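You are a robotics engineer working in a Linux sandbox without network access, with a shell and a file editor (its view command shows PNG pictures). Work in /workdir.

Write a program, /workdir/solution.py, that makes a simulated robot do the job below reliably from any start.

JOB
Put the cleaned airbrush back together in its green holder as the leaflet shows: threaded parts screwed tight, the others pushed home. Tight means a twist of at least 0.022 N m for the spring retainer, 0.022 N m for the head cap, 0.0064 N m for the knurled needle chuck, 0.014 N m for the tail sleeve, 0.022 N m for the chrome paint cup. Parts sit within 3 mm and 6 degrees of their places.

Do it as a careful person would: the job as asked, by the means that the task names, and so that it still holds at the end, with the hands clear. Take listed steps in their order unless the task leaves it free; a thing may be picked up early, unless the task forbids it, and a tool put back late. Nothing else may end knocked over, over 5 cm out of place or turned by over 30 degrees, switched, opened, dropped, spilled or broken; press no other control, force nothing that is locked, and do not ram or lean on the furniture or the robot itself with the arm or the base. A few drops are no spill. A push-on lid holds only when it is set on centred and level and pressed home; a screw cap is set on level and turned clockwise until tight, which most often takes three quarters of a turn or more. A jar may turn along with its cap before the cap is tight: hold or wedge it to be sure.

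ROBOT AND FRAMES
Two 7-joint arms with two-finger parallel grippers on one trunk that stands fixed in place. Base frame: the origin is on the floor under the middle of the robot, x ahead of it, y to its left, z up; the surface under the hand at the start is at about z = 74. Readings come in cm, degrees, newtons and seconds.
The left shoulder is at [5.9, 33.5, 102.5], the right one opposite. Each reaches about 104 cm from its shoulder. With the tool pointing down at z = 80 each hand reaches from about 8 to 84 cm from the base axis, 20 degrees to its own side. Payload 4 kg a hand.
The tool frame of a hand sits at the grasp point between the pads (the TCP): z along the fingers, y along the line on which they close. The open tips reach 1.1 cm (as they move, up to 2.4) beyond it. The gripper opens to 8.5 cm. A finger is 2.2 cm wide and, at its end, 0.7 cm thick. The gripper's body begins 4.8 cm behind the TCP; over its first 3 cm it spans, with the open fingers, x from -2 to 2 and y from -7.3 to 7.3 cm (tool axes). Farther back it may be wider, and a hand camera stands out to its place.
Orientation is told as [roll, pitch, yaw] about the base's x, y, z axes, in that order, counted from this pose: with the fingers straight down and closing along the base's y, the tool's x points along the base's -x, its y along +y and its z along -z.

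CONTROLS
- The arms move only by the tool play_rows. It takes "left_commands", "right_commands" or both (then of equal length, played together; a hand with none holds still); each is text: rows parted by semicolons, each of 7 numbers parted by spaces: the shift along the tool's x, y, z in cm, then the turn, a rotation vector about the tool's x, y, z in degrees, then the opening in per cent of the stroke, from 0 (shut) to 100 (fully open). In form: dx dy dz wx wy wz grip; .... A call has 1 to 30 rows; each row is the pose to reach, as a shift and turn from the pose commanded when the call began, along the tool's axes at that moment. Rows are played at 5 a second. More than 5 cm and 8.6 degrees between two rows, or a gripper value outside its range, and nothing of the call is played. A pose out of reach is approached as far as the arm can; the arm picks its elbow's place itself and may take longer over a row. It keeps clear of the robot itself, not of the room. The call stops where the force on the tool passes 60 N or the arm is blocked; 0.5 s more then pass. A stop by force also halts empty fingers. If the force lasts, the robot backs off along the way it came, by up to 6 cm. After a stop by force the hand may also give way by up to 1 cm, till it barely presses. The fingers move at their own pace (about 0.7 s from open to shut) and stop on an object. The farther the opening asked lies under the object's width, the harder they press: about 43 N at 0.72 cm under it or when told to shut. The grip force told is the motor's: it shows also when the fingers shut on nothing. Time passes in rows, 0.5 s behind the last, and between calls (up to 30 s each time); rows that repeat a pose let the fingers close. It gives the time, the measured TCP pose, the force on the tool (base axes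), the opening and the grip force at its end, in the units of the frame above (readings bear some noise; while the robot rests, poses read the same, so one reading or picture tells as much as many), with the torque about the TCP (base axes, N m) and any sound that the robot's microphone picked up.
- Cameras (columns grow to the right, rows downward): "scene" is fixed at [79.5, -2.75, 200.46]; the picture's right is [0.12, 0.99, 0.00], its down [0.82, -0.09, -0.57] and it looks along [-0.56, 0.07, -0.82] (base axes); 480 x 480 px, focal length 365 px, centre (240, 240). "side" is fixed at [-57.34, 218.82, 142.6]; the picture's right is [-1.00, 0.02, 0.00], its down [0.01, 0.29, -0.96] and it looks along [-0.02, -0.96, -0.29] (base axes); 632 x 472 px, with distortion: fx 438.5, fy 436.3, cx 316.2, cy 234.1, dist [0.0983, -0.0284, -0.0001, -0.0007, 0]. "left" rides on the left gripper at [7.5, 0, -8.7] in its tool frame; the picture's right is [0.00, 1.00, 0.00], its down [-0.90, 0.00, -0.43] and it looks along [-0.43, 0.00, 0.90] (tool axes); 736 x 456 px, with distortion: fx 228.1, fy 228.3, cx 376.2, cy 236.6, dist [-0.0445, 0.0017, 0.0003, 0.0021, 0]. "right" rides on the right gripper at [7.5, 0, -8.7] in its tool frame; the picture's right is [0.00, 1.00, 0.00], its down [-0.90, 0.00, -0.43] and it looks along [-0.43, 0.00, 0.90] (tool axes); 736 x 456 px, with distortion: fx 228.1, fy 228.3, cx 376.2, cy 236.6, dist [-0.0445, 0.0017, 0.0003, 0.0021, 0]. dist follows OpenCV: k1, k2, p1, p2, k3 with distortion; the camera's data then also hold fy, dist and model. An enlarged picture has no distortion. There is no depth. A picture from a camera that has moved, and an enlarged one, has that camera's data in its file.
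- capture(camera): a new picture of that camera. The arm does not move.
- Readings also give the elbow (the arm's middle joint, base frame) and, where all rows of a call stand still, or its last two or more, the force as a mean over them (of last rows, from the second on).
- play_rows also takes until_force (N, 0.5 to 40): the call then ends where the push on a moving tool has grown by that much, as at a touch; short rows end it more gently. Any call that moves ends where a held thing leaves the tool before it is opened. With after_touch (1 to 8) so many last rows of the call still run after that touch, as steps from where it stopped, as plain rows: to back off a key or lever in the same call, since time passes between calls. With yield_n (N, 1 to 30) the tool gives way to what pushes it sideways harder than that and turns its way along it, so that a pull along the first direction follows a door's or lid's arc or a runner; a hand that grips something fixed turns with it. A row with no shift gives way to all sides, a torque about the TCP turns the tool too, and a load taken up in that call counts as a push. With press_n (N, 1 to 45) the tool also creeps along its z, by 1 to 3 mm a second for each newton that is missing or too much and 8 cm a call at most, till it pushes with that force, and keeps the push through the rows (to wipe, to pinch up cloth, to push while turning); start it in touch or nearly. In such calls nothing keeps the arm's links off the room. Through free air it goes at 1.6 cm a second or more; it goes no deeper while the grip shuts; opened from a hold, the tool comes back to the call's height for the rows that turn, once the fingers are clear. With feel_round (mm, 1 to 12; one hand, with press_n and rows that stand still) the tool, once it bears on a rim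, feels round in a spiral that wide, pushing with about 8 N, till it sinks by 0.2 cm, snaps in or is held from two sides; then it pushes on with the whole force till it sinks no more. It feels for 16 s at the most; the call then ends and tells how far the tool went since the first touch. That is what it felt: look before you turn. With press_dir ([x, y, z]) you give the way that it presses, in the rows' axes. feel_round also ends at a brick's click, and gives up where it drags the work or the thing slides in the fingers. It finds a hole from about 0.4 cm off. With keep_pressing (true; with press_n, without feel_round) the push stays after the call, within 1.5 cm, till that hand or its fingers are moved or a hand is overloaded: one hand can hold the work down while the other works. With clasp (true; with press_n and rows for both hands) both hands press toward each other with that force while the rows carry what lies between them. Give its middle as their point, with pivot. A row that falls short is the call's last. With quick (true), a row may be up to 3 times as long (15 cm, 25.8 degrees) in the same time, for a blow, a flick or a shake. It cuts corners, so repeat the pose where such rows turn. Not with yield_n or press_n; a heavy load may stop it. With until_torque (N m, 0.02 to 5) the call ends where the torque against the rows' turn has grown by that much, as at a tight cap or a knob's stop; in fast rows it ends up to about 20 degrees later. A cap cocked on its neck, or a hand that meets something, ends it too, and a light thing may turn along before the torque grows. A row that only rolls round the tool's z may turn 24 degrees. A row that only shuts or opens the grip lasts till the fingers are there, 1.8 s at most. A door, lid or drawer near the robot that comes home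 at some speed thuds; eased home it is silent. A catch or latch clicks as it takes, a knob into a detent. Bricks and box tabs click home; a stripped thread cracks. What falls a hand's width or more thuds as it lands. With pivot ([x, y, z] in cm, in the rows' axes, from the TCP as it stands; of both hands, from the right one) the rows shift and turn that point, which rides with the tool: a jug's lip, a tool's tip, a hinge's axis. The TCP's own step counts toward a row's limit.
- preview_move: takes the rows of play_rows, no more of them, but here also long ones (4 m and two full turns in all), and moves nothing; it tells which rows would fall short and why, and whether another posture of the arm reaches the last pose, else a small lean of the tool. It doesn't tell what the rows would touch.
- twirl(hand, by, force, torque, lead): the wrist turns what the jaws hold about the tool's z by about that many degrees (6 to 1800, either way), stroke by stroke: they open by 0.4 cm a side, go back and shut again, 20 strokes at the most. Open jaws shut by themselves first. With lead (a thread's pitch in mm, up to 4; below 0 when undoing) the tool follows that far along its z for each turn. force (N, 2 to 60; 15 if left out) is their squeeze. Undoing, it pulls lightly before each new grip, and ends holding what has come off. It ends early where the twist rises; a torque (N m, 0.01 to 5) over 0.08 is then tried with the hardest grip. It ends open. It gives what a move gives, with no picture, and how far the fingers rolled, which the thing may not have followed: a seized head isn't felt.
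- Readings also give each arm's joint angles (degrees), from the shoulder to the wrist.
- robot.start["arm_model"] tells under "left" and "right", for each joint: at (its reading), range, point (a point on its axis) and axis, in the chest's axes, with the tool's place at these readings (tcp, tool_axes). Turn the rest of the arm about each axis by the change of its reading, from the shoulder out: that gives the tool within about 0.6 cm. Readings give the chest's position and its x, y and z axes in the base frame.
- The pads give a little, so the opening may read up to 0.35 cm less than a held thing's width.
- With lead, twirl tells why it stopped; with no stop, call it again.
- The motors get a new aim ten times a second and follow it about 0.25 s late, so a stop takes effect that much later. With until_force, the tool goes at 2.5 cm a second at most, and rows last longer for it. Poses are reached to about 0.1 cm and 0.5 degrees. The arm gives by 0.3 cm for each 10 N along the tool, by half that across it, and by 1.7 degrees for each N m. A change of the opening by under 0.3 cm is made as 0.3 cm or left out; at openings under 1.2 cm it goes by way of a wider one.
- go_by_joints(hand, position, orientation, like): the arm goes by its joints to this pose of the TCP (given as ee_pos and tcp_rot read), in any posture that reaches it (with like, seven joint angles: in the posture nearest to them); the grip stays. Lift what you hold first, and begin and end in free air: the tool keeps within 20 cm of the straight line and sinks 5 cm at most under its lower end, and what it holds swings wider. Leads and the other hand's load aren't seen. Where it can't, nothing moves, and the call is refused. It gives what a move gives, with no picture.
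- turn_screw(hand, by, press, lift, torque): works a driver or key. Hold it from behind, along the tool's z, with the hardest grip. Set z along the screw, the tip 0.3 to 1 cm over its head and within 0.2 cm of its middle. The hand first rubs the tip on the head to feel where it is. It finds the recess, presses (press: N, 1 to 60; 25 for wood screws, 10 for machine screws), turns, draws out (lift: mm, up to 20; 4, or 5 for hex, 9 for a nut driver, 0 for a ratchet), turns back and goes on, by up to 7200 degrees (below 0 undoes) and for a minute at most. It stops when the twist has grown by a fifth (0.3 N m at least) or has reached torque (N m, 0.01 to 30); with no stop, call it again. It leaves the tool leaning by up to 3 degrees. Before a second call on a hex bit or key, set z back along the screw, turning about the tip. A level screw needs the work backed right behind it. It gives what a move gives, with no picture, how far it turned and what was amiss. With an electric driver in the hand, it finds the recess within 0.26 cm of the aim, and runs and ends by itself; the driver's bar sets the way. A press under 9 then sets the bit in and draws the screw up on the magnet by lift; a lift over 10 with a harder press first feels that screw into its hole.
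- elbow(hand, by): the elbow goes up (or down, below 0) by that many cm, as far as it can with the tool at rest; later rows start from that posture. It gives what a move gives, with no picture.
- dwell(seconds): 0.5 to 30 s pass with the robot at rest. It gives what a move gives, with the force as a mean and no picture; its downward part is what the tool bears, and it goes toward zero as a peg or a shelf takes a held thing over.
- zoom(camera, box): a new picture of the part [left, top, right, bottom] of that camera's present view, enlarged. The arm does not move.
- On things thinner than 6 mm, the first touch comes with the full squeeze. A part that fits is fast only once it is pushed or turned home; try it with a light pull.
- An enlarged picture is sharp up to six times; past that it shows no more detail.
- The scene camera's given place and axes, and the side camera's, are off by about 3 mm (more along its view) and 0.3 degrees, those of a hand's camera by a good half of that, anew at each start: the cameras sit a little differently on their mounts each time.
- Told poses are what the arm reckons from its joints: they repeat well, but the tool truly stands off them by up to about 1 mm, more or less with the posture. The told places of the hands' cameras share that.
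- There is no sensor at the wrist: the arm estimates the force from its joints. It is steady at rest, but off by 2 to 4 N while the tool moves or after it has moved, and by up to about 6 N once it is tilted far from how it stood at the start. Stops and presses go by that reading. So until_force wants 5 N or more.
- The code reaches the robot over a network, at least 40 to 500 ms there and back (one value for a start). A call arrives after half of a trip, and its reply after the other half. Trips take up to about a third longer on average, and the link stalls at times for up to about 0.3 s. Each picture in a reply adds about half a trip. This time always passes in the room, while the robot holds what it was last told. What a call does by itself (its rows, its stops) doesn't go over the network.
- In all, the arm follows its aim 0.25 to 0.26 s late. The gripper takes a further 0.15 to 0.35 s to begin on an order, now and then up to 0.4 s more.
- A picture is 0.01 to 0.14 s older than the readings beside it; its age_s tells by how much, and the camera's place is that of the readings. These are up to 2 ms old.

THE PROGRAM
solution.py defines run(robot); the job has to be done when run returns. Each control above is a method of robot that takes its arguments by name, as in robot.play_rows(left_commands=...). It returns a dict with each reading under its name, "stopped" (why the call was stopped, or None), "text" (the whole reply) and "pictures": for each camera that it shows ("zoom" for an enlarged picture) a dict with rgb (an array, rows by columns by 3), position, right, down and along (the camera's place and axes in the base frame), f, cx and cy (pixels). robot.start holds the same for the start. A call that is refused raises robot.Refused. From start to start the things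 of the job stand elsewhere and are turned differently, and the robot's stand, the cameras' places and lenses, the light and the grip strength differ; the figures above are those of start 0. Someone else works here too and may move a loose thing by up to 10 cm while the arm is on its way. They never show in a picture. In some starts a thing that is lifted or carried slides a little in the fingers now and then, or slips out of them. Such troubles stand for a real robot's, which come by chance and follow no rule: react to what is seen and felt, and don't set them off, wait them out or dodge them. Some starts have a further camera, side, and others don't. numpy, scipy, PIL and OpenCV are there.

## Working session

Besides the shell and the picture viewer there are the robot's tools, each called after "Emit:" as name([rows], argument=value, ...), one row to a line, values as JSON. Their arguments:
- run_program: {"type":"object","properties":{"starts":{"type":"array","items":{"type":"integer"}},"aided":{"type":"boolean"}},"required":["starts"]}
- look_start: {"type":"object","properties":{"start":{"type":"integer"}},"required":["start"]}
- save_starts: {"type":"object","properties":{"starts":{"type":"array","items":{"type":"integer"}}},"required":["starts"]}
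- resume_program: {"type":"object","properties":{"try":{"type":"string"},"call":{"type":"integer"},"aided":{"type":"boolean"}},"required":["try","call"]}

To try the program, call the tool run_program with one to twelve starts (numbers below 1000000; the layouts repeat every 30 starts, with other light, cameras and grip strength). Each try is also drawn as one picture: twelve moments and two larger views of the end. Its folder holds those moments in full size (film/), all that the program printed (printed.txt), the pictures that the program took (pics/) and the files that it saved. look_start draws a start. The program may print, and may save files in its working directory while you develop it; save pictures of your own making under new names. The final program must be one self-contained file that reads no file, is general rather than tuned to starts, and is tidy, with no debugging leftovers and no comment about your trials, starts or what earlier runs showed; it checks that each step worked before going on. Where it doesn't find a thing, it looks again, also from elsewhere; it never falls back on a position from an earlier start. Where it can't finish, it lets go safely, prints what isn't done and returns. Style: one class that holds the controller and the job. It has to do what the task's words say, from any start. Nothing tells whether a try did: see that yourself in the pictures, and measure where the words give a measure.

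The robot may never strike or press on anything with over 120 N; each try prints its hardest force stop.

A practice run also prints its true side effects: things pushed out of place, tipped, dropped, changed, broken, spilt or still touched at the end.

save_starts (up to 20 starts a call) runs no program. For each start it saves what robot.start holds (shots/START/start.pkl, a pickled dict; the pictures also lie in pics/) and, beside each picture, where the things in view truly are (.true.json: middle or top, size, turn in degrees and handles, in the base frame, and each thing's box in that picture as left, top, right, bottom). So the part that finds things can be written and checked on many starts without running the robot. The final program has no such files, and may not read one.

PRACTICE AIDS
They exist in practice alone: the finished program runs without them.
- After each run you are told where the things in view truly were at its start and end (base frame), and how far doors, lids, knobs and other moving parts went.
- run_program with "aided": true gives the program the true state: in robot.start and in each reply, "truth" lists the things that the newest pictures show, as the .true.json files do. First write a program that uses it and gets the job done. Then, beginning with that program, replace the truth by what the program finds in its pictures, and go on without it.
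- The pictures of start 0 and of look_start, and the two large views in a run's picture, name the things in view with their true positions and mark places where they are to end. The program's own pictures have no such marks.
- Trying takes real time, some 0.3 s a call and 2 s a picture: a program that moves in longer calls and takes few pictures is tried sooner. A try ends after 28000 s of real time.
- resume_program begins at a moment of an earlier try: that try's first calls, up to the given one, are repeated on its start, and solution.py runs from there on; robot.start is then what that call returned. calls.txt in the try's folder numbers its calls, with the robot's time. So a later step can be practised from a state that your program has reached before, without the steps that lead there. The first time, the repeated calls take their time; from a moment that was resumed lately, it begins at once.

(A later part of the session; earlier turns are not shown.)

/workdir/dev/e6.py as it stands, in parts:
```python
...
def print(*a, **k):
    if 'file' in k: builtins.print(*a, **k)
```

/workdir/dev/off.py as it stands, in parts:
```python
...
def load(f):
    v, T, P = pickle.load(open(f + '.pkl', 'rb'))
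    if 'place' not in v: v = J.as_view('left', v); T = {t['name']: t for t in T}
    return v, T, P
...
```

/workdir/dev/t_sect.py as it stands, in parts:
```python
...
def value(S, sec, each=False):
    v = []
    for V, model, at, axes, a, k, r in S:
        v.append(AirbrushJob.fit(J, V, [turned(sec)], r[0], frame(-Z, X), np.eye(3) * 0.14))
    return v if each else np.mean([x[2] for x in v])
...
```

View /workdir/runs/065_start56/film.png

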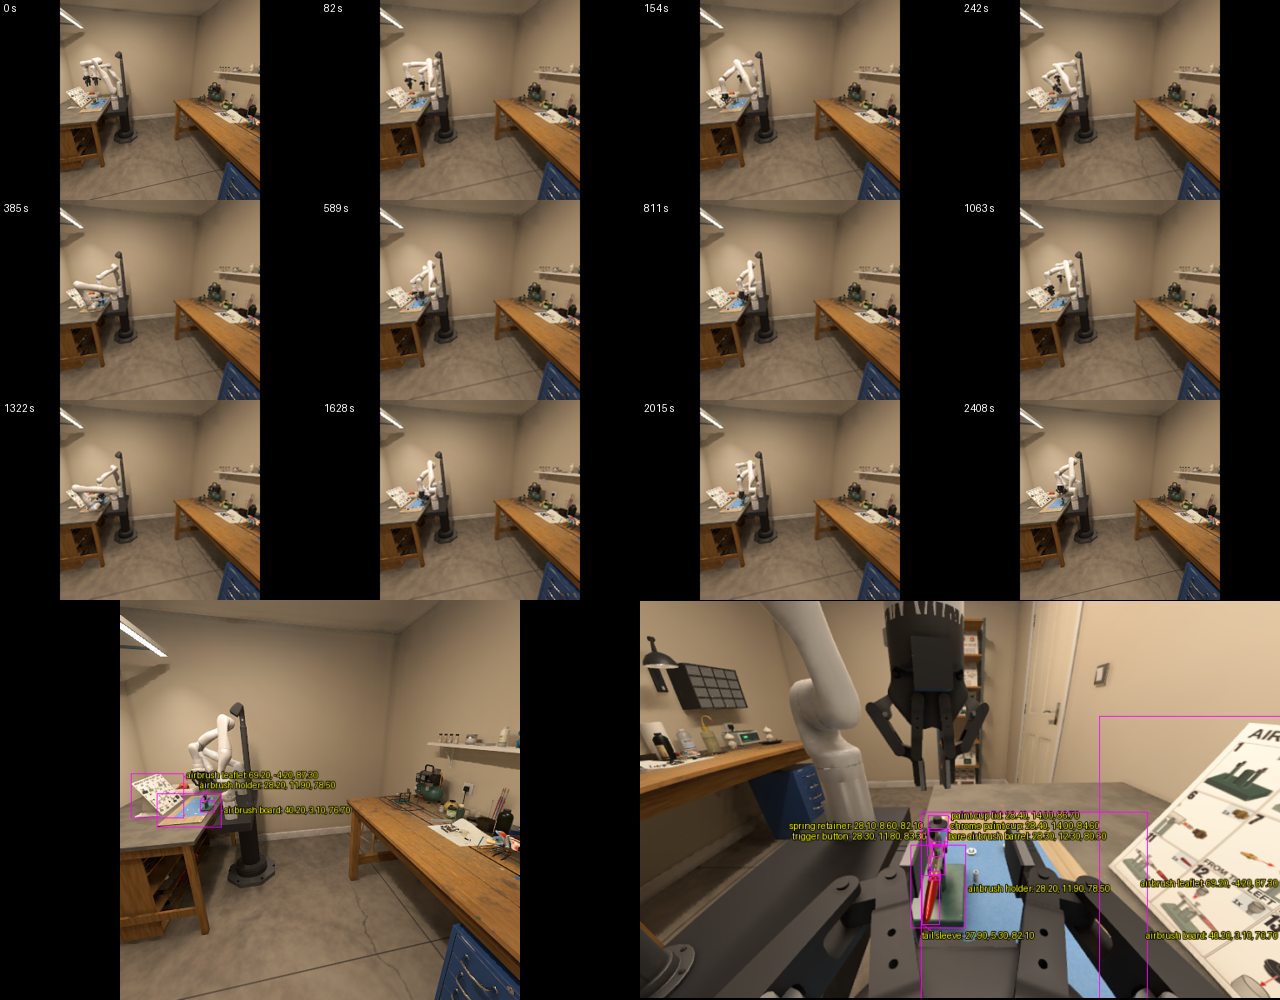

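```bash
cd /workdir; grep -n "fit_part trigger" -A48 runs/065_start44/log.txt | cut -c1-170 | head -75; echo; grep -n "seat_barrel" -A26 runs/065_start50/log.txt | cut -c1-170 | head -50
```

```text
103:#137 fit_part trigger
104-  #137 take trigger
105-    #137 pick_up trigger
106-      #139 grasp right trigger
107-        #147 locate trigger
108-          #147 fit43 locate s0.72 by [-0.01 -0.01  0.07] [0. 0. 0.] 0.4s
109-          #147 -> [ 31.71 -12.33  77.17] t0.0 h0.0 
110-        #151 locate trigger
111-          #151 fit44 locate s0.64 by [-0.01 -0.03 -0.  ] [0. 0. 0.] 0.1s
112-          #151 -> [ 31.7  -12.36  77.17] t0.0 h0.0 
113-        #153 squeeze right trigger 1.2 False
114-          #154 -> r [31.7, -12.41, 79.69] F [-0.4 -0.3  0.6] w 1.18 39 [0.0, 0.3, 61.7] [ 72.  35.  46. 128. 134. -35.  70.]
115-  #157 == state watch real 648 cpu 50 sim 406 [17.08, 17.88, 140.19] [10.31, -15.3, 140.42]
116-  #157 watch left trigger
117-    #161 locate holder
118-      #161 fit45 locate s0.51 by [-0.14 -0.76 -0.46] [-0.   0.  -0.4] 1.2s
119-      #161 -> [28.75  7.37 78.08] t0.0 h87.3 
120-  #162 == state line_up real 665 cpu 51 sim 418 [39.42, 55.48, 114.8] [10.31, -15.3, 140.42]
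121-  #162 line_up right trigger
122-    #165 sight right trigger
123-      #171 fit46 sight s0.36 by [ 0.32 -0.17  0.08] [0. 0. 0.] 1.1s
124-      #172 fit47 agreeing s0.46 by [-0.3   0.11 -0.18] [0. 0. 0.] 0.2s
125-    #172 measure_held right
126-      #172 fit48 measure_held s0.35 by [-0.24 -0.07 -0.04] [-0.  -4.3 -0. ] 0.8s
127-      #172 fit49 measure_held s0.25 by [-0.47 -0.05 -0.2 ] [ -0.  -13.7  -0. ] 1.2s
128-      #172 fit50 measure_held s0.25 by [-0.42 -0.1  -0.09] [ -0.  -10.1   0. ] 1.3s
129-      #172 -> in hand [-0.3  -0.07  3.48] [ 0.08  0.   -1.  ] [28.9   7.42 85.52] t4.4 h214.1 
130-  #172 == state enter real 695 cpu 56 sim 431 [39.29, 55.5, 114.81] [6.61, -7.28, 135.82]
131-  #172 enter right trigger
132-    #174 slide_in right trigger 0.3
133-      #174 creep right trigger 0.3 5
134-        #176 -> push 7.1 short 0.88 [29.05  7.18 86.29] dF [ 0.5 -0.9  7.2] w 1.18
135-      #177 >> the right tool went since the first touch: [0.17, -0.38, -0.55] | stopped in row 4 (right hand): it sank and bears again, or is held from two sides; the
136-  #177 == state push_home real 769 cpu 56 sim 461 [39.29, 55.5, 114.81] [9.8, -6.7, 135.1]
137-  #177 push_home right trigger 18
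138-    #177 creep right trigger -0.28 9
139-      #180 -> push 10.7 short 0.30 [29.33  6.87 85.71] dF [ 0.1 -0.6 10.7] w 1.18
140-    #181 creep right trigger -0.33999999999999997 12
141-      #187 -> push 12.1 short -0.06 [29.37  7.19 85.35] dF [ 0.6  5.  12.1] w 1.18
142-    #188 creep right trigger -0.4 15
143-      #191 -> push 16.5 short -0.13 [29.49  7.05 85.28] dF [-1.1 -0.  16.6] w 1.18
144-    #192 creep right trigger -0.45999999999999996 18
145-      #192 -> push 9.2 short -0.56 [29.58  6.89 84.85] dF [3.7 0.3 9.2] w 1.15
146-  #196 measure_short right trigger
147-    #197 fit51 measure_short s0.10 by [-0.43  0.01 -0.23] [0.1 3.3 1.6] 0.2s
148-    #197 TROUBLE the trigger isn't on the barrel ['measure_short']
149-    #197  l [29.31, 18.6, 85.2] F [ 2.2  3.8 -2.5] w 2.92 0 [72.8, 90.0, 160.5] [-33.  73.   1. 127. 124. -79.  17.]
150-    #197  r [29.31, 7.1, 87.56] F [-0.2  1.2  0. ] w 2.26 0 [-0.3, 4.0, 72.1] [ 84.  37.  37.  94. 157. -60.  32.]
151-#197 recover
--
204:#288 fit_part trigger
205-  #288 take trigger
206-    #288 pick_up trigger
207-      #288 == state put_elsewhere real 1208 cpu 108 sim 755 [7.3, 12.21, 139.11] [18.52, -19.8, 140.5]
208-      #288 put_elsewhere trigger
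209-        #288 grasp left trigger
210-          #297 locate trigger
211-            #297 fit54 locate s0.50 by [0.04 0.07 0.23] [ 0.3  0.1 -0. ] 3.6s
212-            #297 fit55 locate s0.45 by [-0.01  0.02  0.01] [0.7 0.3 0.1] 1.3s
213-            #297 -> [31.97  8.91 76.82] t78.9 h289.1 
214-          #299 TROUBLE the fingers meet something at the trigger ['grasp', 'close_in']
215-          #299  l [32.93, 9.16, 79.06] F [ 0.9 -0.2  1.8] w 3.18 0 [0.2, 25.0, 19.1] [ 48.  45.  32. 108. 137. -62.  -8.]
216-          #299  r [41.96, -40.52, 105.93] F [-0.5  0.4 -0.4] w 8.51 0 [-0.1, 0.0, -0.1] [ 50.  25.  90.  96. 155. -84.  42.]
217-#299 recover
218-#301 set_up
219-  #301 look_at_seat trigger
220-  #301 == state overview real 1258 cpu 116 sim 800 [20.62, 16.98, 138.5] [18.51, -19.8, 140.5]
221-  #301 overview 17
222-  #305 inspect
223-    #305 look_closely 6
224-      #314 -> at [32.1   7.66 75.3 ] [32.1   7.64 85.32]
225-    #314 == state identify real 1290 cpu 119 sim 833 [10.12, 11.4, 138.4] [18.71, -19.72, 140.28]
226-    #314 -> trigger s0.34 [32.04  8.85 76.83] t78.5 h288.7 
227-    #314 -> trigger s0.25 [32.01  8.99 77.27] t86.0 h286.5 
228-  #314 inspect

56:  #56 == state seat_barrel real 294 cpu 32 sim 171 [27.5, 16.0, 134.39] [23.12, -23.01, 139.61]
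57:  #56 seat_barrel
58-    #56 == state move_holder real 294 cpu 32 sim 171 [27.5, 16.0, 134.39] [23.12, -23.01, 139.61]
59-    #56 move_holder
60-      #56 grasp left holder
61-        #65 locate holder
62-          #65 fit28 locate s0.72 by [0.57 0.26 0.08] [ 0.  0. -0.] 3.1s
63-          #65 -> [47.57 -3.36 78.62] t0.0 h164.9 
64-        #69 locate holder
65-          #69 fit29 locate s0.64 by [ 0.09 -0.02 -0.  ] [0. 0. 0.] 0.5s
66-          #69 -> [47.66 -3.38 78.62] t0.0 h164.9 
67-        #73 squeeze left holder 2.0 False
68-          #74 -> l [47.39, -3.31, 81.19] F [ 0.8 -0.9 -0.4] w 1.83 44 [0.2, 0.1, -15.1] [ 64.  52.  43.  83. 142. -60.   2.]
69-      #74 put_down left 15.071825861730332
70-    #84 grasp right barrel
71-      #92 locate barrel
72-        #92 fit30 locate s0.49 by [0.1  0.11 0.01] [0. 0. 0.] 1.1s
73-        #92 fit31 locate s0.36 by [ 0.06 -0.01 -0.05] [-0.  0. -0.] 1.4s
74-        #92 -> [35.5  -6.79 75.55] t90.0 h88.3 
75-      #96 locate barrel
76-        #96 fit32 locate s0.61 by [-0.05  0.02  0.03] [0. 0. 0.] 0.1s
77-        #96 -> [35.45 -6.77 75.59] t90.0 h88.3 
78-      #97 squeeze right barrel 7.6 False
79-        #98 -> r [36.52, -6.84, 76.81] F [ 1.2 -0.7 -1.5] w 7.6 43 [-0.1, 35.2, -1.9] [ 39.  56.  20.  85. 149. -77.  -8.]
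80-    #105 locate holder
81-      #105 fit33 locate s0.47 by [-0.09 -0.03  0.08] [-0.  -0.   0.1] 2.5s
82-      #105 -> [51.35 -7.37 78.62] t0.0 h180.1 
83-    #105 fit34 agreeing s0.54 by [-0.41  0.07  0.13] [0. 0. 0.] 0.3s
--
90:    #108 TROUBLE the barrel doesn't go into the holder ['seat_barrel']
91-    #108  l [45.22, 16.96, 105.9] F [ 1.4 -0.1  0.3] w 2.91 0 [0.1, -0.1, 0.2] [ 68.  26.  70.  87. 156. -84.   2.]
92-    #108  r [50.63, -8.04, 84.11] F [-0.8 -1.2 -0.5] w 7.6 44 [0.3, -47.1, 89.7] [  3.  44.  -0. 106. 113. -52. 142.]
93-#108 recover
94-#110 set_up
95:  #110 == state seat_barrel real 504 cpu 46 sim 284 [13.92, 16.0, 140.19] [29.0, -31.91, 137.7]
96:  #110 seat_barrel
97-    #115 locate holder
98-      #115 fit39 locate s0.64 by [-0.22  0.13  0.17] [ 0.  0. -0.] 2.4s
99-      #115 -> [51.13 -7.25 78.79] t0.0 h180.0 
100-    #115 fit40 agreeing s0.59 by [-0.14 -0.05 -0.08] [0. 0. 0.] 0.4s
101-    #115 fit41 agreeing s0.69 by [0.12 0.02 0.04] [0. 0. 0.] 0.3s
102-    #115 measure_held right
103-      #115 fit42 measure_held s0.43 by [-0.47 -0.    0.22] [-0.   3.8  0. ] 0.8s
104-      #115 fit43 measure_held s0.32 by [0.7  0.   0.15] [ 0. -1. -0.] 1.6s
105-      #115 fit44 measure_held s0.30 by [ 0.81  0.   -0.03] [ 0.  -3.8 -0. ] 3.0s
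106-      #115 -> in hand [-0.83 -0.76  0.81] [-0.78  0.   -0.63] [50.53 -6.92 85.26] t3.9 h180.0 
107-    #122 fit45 agreeing s0.61 by [-0.2  -0.04 -0.16] [0. 0. 0.] 0.4s
108-    #122 fit46 agreeing s0.68 by [0.15 0.02 0.04] [0. 0. 0.] 0.3s
109:    #122 fit47 seat_barrel s0.37 by [ 0.13 -0.03 -0.06] [-2.5 -0.2 -0. ] 2.2s
110-  #122 == state move_holder real 596 cpu 58 sim 310 [13.92, 16.0, 140.19] [35.87, -36.72, 131.89]
```

```bash
cd /workdir; python3 - <<'E'
import re
for s in [51,55,57,72,54,52,63,50,56,58,36,44]:
    T=open(f'runs/065_start{s}/log.txt').read()
    out=[]
    for m in re.finditer(r'^#\d+ fit_part (\w+)\n(.*?)(?=^#\d+ fit_part |\Z)',T,re.S|re.M):
        n,b=m.groups(); sh=re.findall(r'-> short (-?[\d.]+)',b)
        snd=len(re.findall(r'click|snap',b)); rose=b.count('twist at the wrist rose')
        out.append(f"{n}:{sh[-1] if sh else '-'}"+(f"/c{snd}" if snd else '')+(f"/t{rose}" if rose else '')+('/POP' if 'pop' in b else ''))
    print(s,' '.join(out))
E
grep -n "rose" runs/065_start72/log.txt | head -5 | cut -c1-150; grep -n "rose" runs/065_start36/log.txt | head -5 | cut -c1-150; cat dev/consts.py | head -20; sed -n 1,58p dev/dbg.py | cut -c1-200
```

```text
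51 trigger:0.09/c1 tube:-0.02/c1 spring:-0.10 retainer:-0.03/t2 nozzle:0.04/c1 cap:0.02/t2 needle:0.03/c1 chuck:0.07/t2 tail:-0.03/t2 cup:-
55 trigger:0.01/c1 tube:0.00/c1 spring:0.01 retainer:-0.04/t2 nozzle:-0.00/c1 cap:0.02/t2 needle:0.07/c1 chuck:0.07/c1/t2/POP tail:0.09/t2 cup:-/t1
57 trigger:0.13/c1 tube:0.03/c1 spring:0.01 retainer:-0.04/t2 nozzle:0.09/c1 cap:0.04/t2 needle:0.26/c1 chuck:0.11/t2 tail:0.12/t2 cup:-
72 trigger:0.01/c1 tube:-0.01/c1 spring:0.07 retainer:0.00/t4 nozzle:0.00/c1 cap:-0.01/t3 needle:0.15/c1 chuck:0.08/c1/t2/POP tail:0.08/t2 cup:-
54 trigger:0.08/c1 tube:0.02/c1 spring:0.07 retainer:-0.04/t2 nozzle:-0.00/c1 cap:-0.00/t2 needle:0.10/c1 chuck:0.08/t3 tail:0.08/t2 cup:-
52 trigger:0.01/c1 tube:0.00/c1 spring:0.02 retainer:-0.05/t2 nozzle:0.06/c1 cap:0.02/t2 needle:0.11/c1 chuck:0.15/t2 tail:0.07/t2 cup:-
63 trigger:0.08/c1 tube:0.00/c1 spring:0.37 retainer:-0.00/t2 nozzle:0.07/c1 cap:0.05/t2 needle:0.11/c1 chuck:0.05/c1/t3/POP tail:-
50 trigger:0.03/c1 tube:-0.04/c1 spring:0.02 retainer:-0.04/t2 nozzle:0.06/c1 cap:0.12/t2 needle:0.10/c1 chuck:0.06/c1/t2/POP tail:-0.02/t2 cup:- cup:-
56 trigger:0.07/c1 tube:-0.01/c1 spring:-0.04 retainer:-0.02/t2 nozzle:0.07/c1 cap:0.03/t2 needle:0.08/c1 chuck:0.09/t2 tail:0.05/t2 cup:-0.00/t2 lid:0.04/c1
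58 trigger:0.08/c1 tube:-0.01/c1 spring:0.34 retainer:-0.01/t2 nozzle:0.02/c1 cap:0.04/t2 needle:0.16/c1 chuck:0.09/c1/t2/POP tail:0.07/t2 cup:-
36 trigger:0.05/c1 tube:0.01/c1 spring:-0.01 retainer:-0.05/t4 nozzle:0.01/c1 cap:0.06/t2 needle:0.12/c1 chuck:0.09/c1/t2/POP tail:0.13/t2 cup:-
44 trigger:- trigger:- trigger:- trigger:0.05/c1 tube:-0.00/c1 spring:-0.10 retainer:-0.02/t2 nozzle:0.01/c1 cap:0.02/t2 needle:0.11/c1 chuck:-
285:    #372 >> fingers rolled: 1.0 | strokes: 2 | stopped: the twist at the wrist rose to the torque asked for
286:    #374 >> fingers rolled: 2.0 | strokes: 2 | stopped: the twist at the wrist rose to the torque asked for
310:    #417 >> fingers rolled: 2.0 | strokes: 2 | stopped: the twist at the wrist rose to the torque asked for
311:    #419 >> fingers rolled: 9.0 | strokes: 2 | stopped: the twist at the wrist rose to the torque asked for
414:    #575 >> fingers rolled: 2.0 | strokes: 2 | stopped: the twist at the wrist rose to the torque asked for
303:    #413 >> fingers rolled: 1.0 | strokes: 2 | stopped: the twist at the wrist rose to the torque asked for
304:    #415 >> fingers rolled: 2.0 | strokes: 2 | stopped: the twist at the wrist rose to the torque asked for
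329:    #460 >> fingers rolled: 12.0 | strokes: 2 | stopped: the twist at the wrist rose to the torque asked for
330:    #462 >> fingers rolled: 2.0 | strokes: 2 | stopped: the twist at the wrist rose to the torque asked for
445:    #632 >> fingers rolled: 12.0 | strokes: 2 | stopped: the twist at the wrist rose to the torque asked for
ARM_MODEL = {'left': {'at': [41.68, 21.5, -6.81, 81.43, 2.57, 77.18, 131.4], 'range': [[-175.0, 175.0], [-126.0, 126.0], [-175.0, 175.0], [2.0, 145.0], [-175.0, 175.0], [-117.0, 117.0], [-175.0, 175.0]], 'point': [[6.0, 33.0, -12.84], [6.36, 33.4, 0.0], [12.54, 28.75, 19.57], [17.83, 23.2, 39.17], [30.8, 7.53, 34.59], [37.62, -0.23, 32.24], [37.62, -0.25, 15.5]], 'axis': [[0.0, 0.0, -1.0], [0.6649, 0.7469, 0.0], [0.2738, -0.2437, 0.9304], [0.7426, 0.6683, -0.0435], [0.6452, -0.7313, -0.2214], [0.7499, 0.6615, 0.0003], [0.0006, -0.0003, -1.0]], 'slides': [False, False, False, False, False, False, False], 'tcp': [37.63, -0.25, 1.29], 'tool_axes': [[-1.0, -0.0003, -0.0006], [-0.0003, 1.0, -0.0003], [0.0006, -0.0003, -1.0]]}, 'right': {'at': [39.15, 34.6, 81.74, 90.43, -34.27, 84.91, -135.67], 'range': [[-175.0, 175.0], [-126.0, 126.0], [-175.0, 175.0], [2.0, 145.0], [-175.0, 175.0], [-117.0, 117.0], [-175.0, 175.0]], 'point': [[6.0, -33.0, -12.84], [6.34, -33.42, 0.0], [16.01, -26.37, 17.32], [25.62, -18.43, 34.27], [40.83, -32.52, 32.09], [48.4, -39.87, 31.16], [48.4, -39.89, 14.41]], 'axis': [[0.0, 0.0, 1.0], [-0.6314, 0.7755, 0.0], [-0.4404, -0.3586, -0.8231], [0.5409, 0.6257, -0.562], [-0.7132, 0.6954, 0.0878], [0.698, 0.7161, -0.0013], [0.0002, 0.0017, 1.0]], 'slides': [False, False, False, False, False, False, False], 'tcp': [48.4, -39.91, 0.21], 'tool_axes': [[-1.0, -0.0011, 0.0002], [-0.0011, 1.0, -0.0017], [-0.0002, -0.0017, -1.0]]}}
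LENS = {'f': 228.1, 'fy': 228.3, 'cx': 376.2, 'cy': 236.6, 'dist': [-0.0445, 0.0017, 0.0003, 0.0021, 0.0]}

import pickle, sys, types, time, base64, zlib, traceback, os
np.set_printoptions(precision=2, suppress=True, linewidth=200)
L, R = HANDS; LIMIT = 4700
KEY = dict(holder='airbrush holder', barrel='barrel', cup='chrome', lid='cup lid', trigger='trigger', tube='needle tube', spring='return spring', retainer='retainer', nozzle='nozzle', cap='head cap', 
STATE = ('aim', 'opening', 'mount', 'snapped', 'popped', 'board', 'table_edge', 'loose', 'refuted', 'failed_grips', 'last_seen', 'watch_error', 'holding', 'steadying', 'barrel', 'short', 'done')
class Dev(AirbrushJob):
    ncall = 0; nfit = 0; depth = 0; KEEP = True
    def __init__(s, robot):
        if 'arm_model' not in robot.start: robot.start['arm_model'] = ARM_MODEL
        robot.start.setdefault('pictures', {})
        for h in HANDS:
            if h not in robot.start['pictures']:
                robot.start['pictures'][h] = dict(LENS, rgb=np.zeros((456, 736, 3), np.uint8))
        s.truth = {}; s.t0 = time.time(); s.log = open('log.txt', 'w') if hasattr(robot, 'play_rows') else sys.stdout
        super().__init__(robot)
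    def p(s, *a): print('  ' * s.depth + '#%d' % s.ncall, *a, file=s.log, flush=True)
    def call(s, control, **kw):
        if time.time() - s.t0 > LIMIT: raise SystemError('time is up')
        try: r = super().call(control, **kw)
        except s.robot.Refused as e: s.p('REFUSED', control, e, kw if control == 'go_by_joints' else ''); raise
        finally: s.ncall += 1
        for t in r.get('truth', []): s.truth[t['name']] = t
        if control not in ('zoom', 'capture'):
            out = [l for l in r['text'].split('\n') if l and not l.startswith(('t:', 'left_', 'right_', 'chest', 'left joints allow', 'right joints allow', 'stops so far', 'hardest press', 'head pan')
            if out: s.p('>>', ' | '.join(out)[:300])
        return r
    def say(s, h, tag='', q=False):
        N = s.now; s.p(tag, h[0], N[h + '_ee_pos'], 'F', np.round(s.force(h), 1), 'w', N[h + '_width'], round(N[h + '_finger_force']), *([N[h + '_tcp_rot'], np.round(N[h + '_joint angles'])] if q else
    def shot(s, h, P, times=6, name=None):
        v = s.look(h, P, times)
        if name:
            cv2.imwrite(name + '.png', v['rgb'][:, :, ::-1]); pickle.dump((v, dict(s.truth), {k: s.pose(k) for k in HANDS}), open(name + '.pkl', 'wb'))
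        return v
    def true(s, name):
        t = [t for k, t in s.truth.items() if KEY[name] in k]
        return t and 'true %s y%.0f t%.0f' % (t[0]['centre'], t[0]['yaw'], t[0]['tilt']) or ''
    def mid(s, name, pose):
        o = skin(MODELS[name]); a, x = pose
        return '%s t%.1f h%.1f' % (a + x @ (o.min(0) + o.max(0)) / 2, angle_between(x[:, 2], Z), heading(x[:, 2] if name in PARTS else x[:, 1]))
    def fit(s, views, model, at, axes, *a, **k):
        t = time.process_time(); r = super().fit(views, model, at, axes, *a, **k); who = sys._getframe(1).f_code.co_name
        if who not in ('recognise', 'overview', 'reconcile', 'identify') and s.log is not sys.stdout:
            s.nfit += 1; s.p('fit%d' % s.nfit, who, 's%.2f' % r[2], 'by', r[0] - at, Rotation.from_matrix(r[1] @ axes.T).as_rotvec(degrees=True).round(1), '%.1fs' % (time.process_time() - t))
            if s.KEEP:
                V = [dict(v, edges={}, rgb=cv2.imencode('.jpg', v['rgb'], [1, 97])[1]) for v in views]
                open(f'fit{s.nfit}.pkz', 'wb').write(zlib.compress(pickle.dumps((V, model, at, axes, a, k, r)), 1))
        return r
    def identify(s, name, views, spot, eye):
        if s.log is not sys.stdout:
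            V = [dict(v, edges={}, rgb=cv2.imencode('.jpg', v['rgb'], [1, 97])[1]) for v in views]
            open(f'id{s.ncall}.pkz', 'wb').write(zlib.compress(pickle.dumps((V, name, spot, eye, s.true(name))), 1)); s.checkpoint('identify')
        return super().identify(name, views, spot, eye)
    def checkpoint(s, tag):
        pickle.dump({k: getattr(s, k) for k in STATE if hasattr(s, k)} | dict(ncall=s.ncall), open(f'state_{s.ncall}.pkl', 'wb')); s.p('== state', tag, 'real %.0f cpu %.0f sim %.0f' % (time.time() - s
    def restore(s):
        if 'SAVED' in globals(): s.__dict__.update(pickle.loads(zlib.decompress(base64.b64decode(SAVED))))
        return 'SAVED' in globals()
```

```bash
cd /workdir; python3 - <<'E'
import ast,builtins,symtable,re,pickle,glob
src=open('solution.py').read(); G={}; exec(src,G)
def walk(t):
    for s in t.get_symbols():
        if s.is_global() and s.is_referenced() and s.get_name() not in G and not hasattr(builtins,s.get_name()): print('undefined',s.get_name(),t.get_name())
    for c in t.get_children(): walk(c)
walk(symtable.symtable(src,'s','exec'))
tree=ast.parse(src); J=G['AirbrushJob']
attrs={n.attr for n in ast.walk(tree) if isinstance(n,ast.Attribute) and isinstance(n.value,ast.Name) and n.value.id=='self'}
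stored={n.attr for n in ast.walk(tree) if isinstance(n,ast.Attribute) and isinstance(n.ctx,ast.Store)}
print('missing attrs',[a for a in attrs if not hasattr(J,a) and a not in stored])
print('unused',[n for n in list(vars(J))+list(G) if not n.startswith('__') and len(re.findall(r'\b'+n+r'\b',src))<2])
print('classes',[n.name for n in tree.body if isinstance(n,ast.ClassDef)])
print('longest line',max(map(len,src.split('\n'))))
p=sorted(glob.glob('shots/*/start.pkl'))[0]
class Stop(BaseException): pass
class R:
    start=pickle.load(open(p,'rb'))
    class Refused(Exception): pass
    def __getattr__(s,n):
        def f(**k): print('first call',n,str(k)[:120]); raise Stop
        return f
try: G['run'](R())
except Stop: print('starts up')
E
grep -n -i "open(\|truth\|pickle\|imwrite\|\.save\|trial\|start [0-9]\|debug\|todo\|earlier run" solution.py; grep -n "print(" solution.py; sed -n 1,19p solution.py
```

```text
undefined name top
undefined section top
undefined piece top
missing attrs []
unused []
classes ['Trouble', 'Missed', 'AirbrushJob']
longest line 140
first call go_by_joints {'hand': 'right', 'position': [35.99999999999999, -26.000000000000004, 104.00000000000001], 'orientation': [-1.901482270
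starts up
2132:                print(f"While backing off: {trouble}.")
2142:                print(f"Trouble: {trouble}.")
2154:            print("The airbrush is together in its holder.")
2157:            print(f"Not fitted: {', '.join(left)}.")
"""Puts the airbrush back together in its holder, in the order of the leaflet.

Lengths are in cm, angles in degrees and forces in N; places are in the base
frame unless a name or comment says otherwise.
"""
import itertools
import re
import warnings

import cv2
import numpy as np
from scipy import ndimage, optimize, spatial
from scipy.spatial.transform import Rotation

X, Y, Z = np.eye(3)
HANDS = ("left", "right")
OTHER = {"left": "right", "right": "left"}
SIDE = {"left": 1, "right": -1}
TOOL_DOWN = np.diag([-1.0, 1.0, -1.0])
```

```bash
cd /workdir; for s in 55 72 63 50 58 36; do echo "== $s"; awk '/fit_part chuck/{f=1} /fit_part tail/{f=0} f' runs/065_start$s/log.txt | grep -i "pop\|click\|screw_tight r\|rose\|-> push" | cut -c1-170; done; sed -n 28,44p src/10_motion.py; grep -n "MAY_LOOSEN" -B3 src/07_things.py
```

```text
== 55
        #735 >> heard: pop
        #736 -> push -0.1 short 0.25 [29.84  5.34 82.13] dF [-1.1  0.1 -1.9] w 0.84
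  #736 == state screw_tight real 5205 cpu 142 sim 1610 [9.7, 11.51, 138.52] [47.79, -30.3, 106.01]
  #736 screw_tight right chuck
      #737 -> push 5.0 short 0.24 [29.83  5.36 82.1 ] dF [-1.6 -4.9 -0.7] w 0.84
    #770 >> fingers rolled: 2.0 | strokes: 2 | stopped: the twist at the wrist rose to the torque asked for
    #772 >> fingers rolled: 2.0 | strokes: 2 | stopped: the twist at the wrist rose to the torque asked for
== 72
        #747 >> heard: pop
        #752 -> push -1.0 short 0.25 [39.71 -4.56 82.07] dF [-1.8  1.1 -1.8] w 0.84
  #752 == state screw_tight real 5448 cpu 141 sim 1761 [15.31, 6.41, 133.79] [45.69, -43.9, 111.29]
  #752 screw_tight right chuck
      #753 -> push 4.1 short 0.25 [39.76 -4.53 82.06] dF [-3.2 -3.9  0.1] w 0.84
    #782 >> fingers rolled: 11.0 | strokes: 2 | stopped: the twist at the wrist rose to the torque asked for
    #784 >> fingers rolled: 2.0 | strokes: 2 | stopped: the twist at the wrist rose to the torque asked for
== 63
        #733 >> heard: pop
        #735 -> push 1.0 short 0.20 [29.57 10.32 82.24] dF [ 1.8 -1.2  1.7] w 0.83
  #735 == state screw_tight real 6135 cpu 133 sim 1646 [10.7, 12.69, 139.09] [47.38, -26.01, 105.7]
  #735 screw_tight right chuck
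      #736 -> push 4.7 short 0.20 [29.57 10.36 82.23] dF [ 1.6 -4.8  2.3] w 0.83
    #739 >> fingers rolled: 9.0 | strokes: 2 | stopped: the twist at the wrist rose to the torque asked for
    #765 >> fingers rolled: 11.0 | strokes: 2 | stopped: the twist at the wrist rose to the torque asked for
    #767 >> fingers rolled: 9.0 | strokes: 2 | stopped: the twist at the wrist rose to the torque asked for
== 50
        #719 >> heard: pop
        #720 -> push 0.4 short 0.13 [31.97 -4.62 82.5 ] dF [ 0.6 -0.5 -1.9] w 0.81
  #720 == state screw_tight real 5525 cpu 146 sim 1704 [12.62, 10.5, 137.41] [46.11, -44.81, 107.22]
  #720 screw_tight right chuck
      #722 -> push 5.8 short 0.11 [31.98 -4.55 82.49] dF [-0.2 -5.8 -1.2] w 0.81
    #751 >> fingers rolled: 2.0 | strokes: 2 | stopped: the twist at the wrist rose to the torque asked for
    #753 >> fingers rolled: 2.0 | strokes: 2 | stopped: the twist at the wrist rose to the torque asked for
== 58
        #666 -> push 7.5 short 1.75 [32.51 -0.44 82.03] dF [ 0.1 -7.5  2.2] w 0.8
        #668 >> heard: pop
        #669 -> push 2.3 short 0.24 [32.59  1.07 82.1 ] dF [ 0.2 -2.3  2.6] w 0.8
  #669 == state screw_tight real 5529 cpu 123 sim 1706 [11.48, 10.6, 137.69] [47.59, -35.9, 108.38]
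  #669 screw_tight right chuck
      #671 -> push 5.7 short 0.25 [32.57  1.08 82.11] dF [ 0.6 -5.7  2.7] w 0.8
    #702 >> fingers rolled: 12.0 | strokes: 2 | stopped: the twist at the wrist rose to the torque asked for
    #704 >> fingers rolled: 2.0 | strokes: 2 | stopped: the twist at the wrist rose to the torque asked for
== 36
        #768 -> push 5.7 short 1.40 [37.44  6.28 82.07] dF [ 0.4 -5.7  0.7] w 0.83
        #770 >> heard: pop
        #771 -> push 2.3 short 0.28 [37.49  7.43 82.02] dF [ 2.1 -2.4 -0.1] w 0.83
  #771 == state screw_tight real 5616 cpu 156 sim 1694 [15.8, 10.0, 136.39] [47.3, -30.79, 110.31]
  #771 screw_tight right chuck
      #772 -> push 5.2 short 0.27 [37.49  7.44 82.02] dF [ 1.8 -5.3  0.4] w 0.83
    #800 >> fingers rolled: 48.0 | strokes: 2 | stopped: the twist at the wrist rose to the torque asked for
    #802 >> fingers rolled: 2.0 | strokes: 2 | stopped: the twist at the wrist rose to the torque asked for
    # ------------------------------------------------------------------ readings

    def call(self, control, **arguments):
        reply = getattr(self.robot, control)(**arguments)
        if "left_ee_pos" in reply:
            if self.steadying:
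                place = self.steadying + "_ee_pos"
                self.barrel = self.barrel[0] + reply[place] - self.now[place], self.barrel[1]
            self.now = reply
        self.last_seen.update({name: pose[0] for name, pose in self.loose.items()})
        self.last_seen.update({self.held(hand): self.held_pose(hand)[0] for hand in HANDS if self.held(hand)})
        for sound in re.findall(r"snap|click|pop", "".join(re.findall(r"^heard.*", reply["text"], re.M))):
            self.snapped, self.popped = sound != "pop", sound == "pop"
        return reply

    def pose(self, hand):
        rotation = Rotation.from_euler("xyz", self.now[hand + "_tcp_rot"], degrees=True)
71-LAST_GRIPS = {"nozzle": 0.92, "tube": 3.75}
72-
73-# Parts that slide over a pushed one and may pop it out of its seat.
74:MAY_LOOSEN = {"retainer": "tube", "chuck": "needle"}
```

```bash
cd /workdir; for s in 55 72 63 50 58 36; do echo "== $s"; awk '/fit_part chuck/{f=1} /fit_part tail/{f=0} f' runs/065_start$s/log.txt | grep -n "heard\|^#.*fit_part\|snap" | cut -c1-170; done; echo; awk '/fit_part chuck/{f=1} /fit_part tail/{f=0} f' runs/065_start55/log.txt | sed -n 24,48p | cut -c1-150
```

```text
== 55
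1:#692 fit_part chuck
29:        #735 >> heard: pop
35:    #738 >> heard: snap
57:#777 == state fit_part real 6009 cpu 142 sim 1785 [9.62, 11.41, 138.4] [46.48, -44.29, 103.1]
== 72
1:#699 fit_part chuck
29:        #747 >> heard: pop
35:    #754 >> heard: snap
57:#789 == state fit_part real 6179 cpu 142 sim 1935 [15.31, 6.41, 133.71] [40.0, -56.99, 108.72]
== 63
1:#691 fit_part chuck
29:        #733 >> heard: pop
35:    #737 >> heard: snap
57:#772 == state fit_part real 7151 cpu 134 sim 1819 [10.8, 12.7, 138.99] [44.59, -47.89, 94.68]
== 50
1:#676 fit_part chuck
29:        #719 >> heard: pop
35:    #723 >> heard: snap
58:#759 == state fit_part real 6251 cpu 147 sim 1880 [12.49, 10.5, 137.4] [44.1, -50.09, 107.89]
== 58
1:#622 fit_part chuck
31:        #668 >> heard: pop
37:    #672 >> heard: snap
59:#709 == state fit_part real 6383 cpu 124 sim 1901 [11.5, 10.59, 137.7] [46.11, -44.41, 107.89]
== 36
1:#720 fit_part chuck
31:        #770 >> heard: pop
37:    #773 >> heard: snap
58:#807 == state fit_part real 6328 cpu 156 sim 1857 [15.7, 9.99, 136.28] [43.61, -51.89, 101.2]

      #724 -> in hand [0.02 0.15 2.73] [ 0.  0. -1.] [30.    3.69 82.17] t90.2 h266.7 
  #724 == state enter real 5113 cpu 141 sim 1584 [9.61, 11.42, 138.4] [47.91, -34.7, 105.81]
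  #724 enter right chuck
    #731 slide_in right chuck 0.3
      #731 creep right chuck 0.3 5
        #735 >> heard: pop
        #736 -> push -0.1 short 0.25 [29.84  5.34 82.13] dF [-1.1  0.1 -1.9] w 0.84
  #736 == state screw_tight real 5205 cpu 142 sim 1610 [9.7, 11.51, 138.52] [47.79, -30.3, 106.01]
  #736 screw_tight right chuck
    #736 creep right chuck 0.0 4
      #737 -> push 5.0 short 0.24 [29.83  5.36 82.1 ] dF [-1.6 -4.9 -0.7] w 0.84
    #738 >> heard: snap
    #740 >> strokes: 2
    #742 >> strokes: 2
    #744 >> strokes: 2
    #746 >> strokes: 2
    #749 >> strokes: 2
    #751 >> strokes: 2
    #753 >> strokes: 2
    #756 >> strokes: 2
    #758 >> strokes: 2
    #760 >> strokes: 2
    #763 >> strokes: 2
    #765 >> strokes: 2
    #767 >> strokes: 2
```

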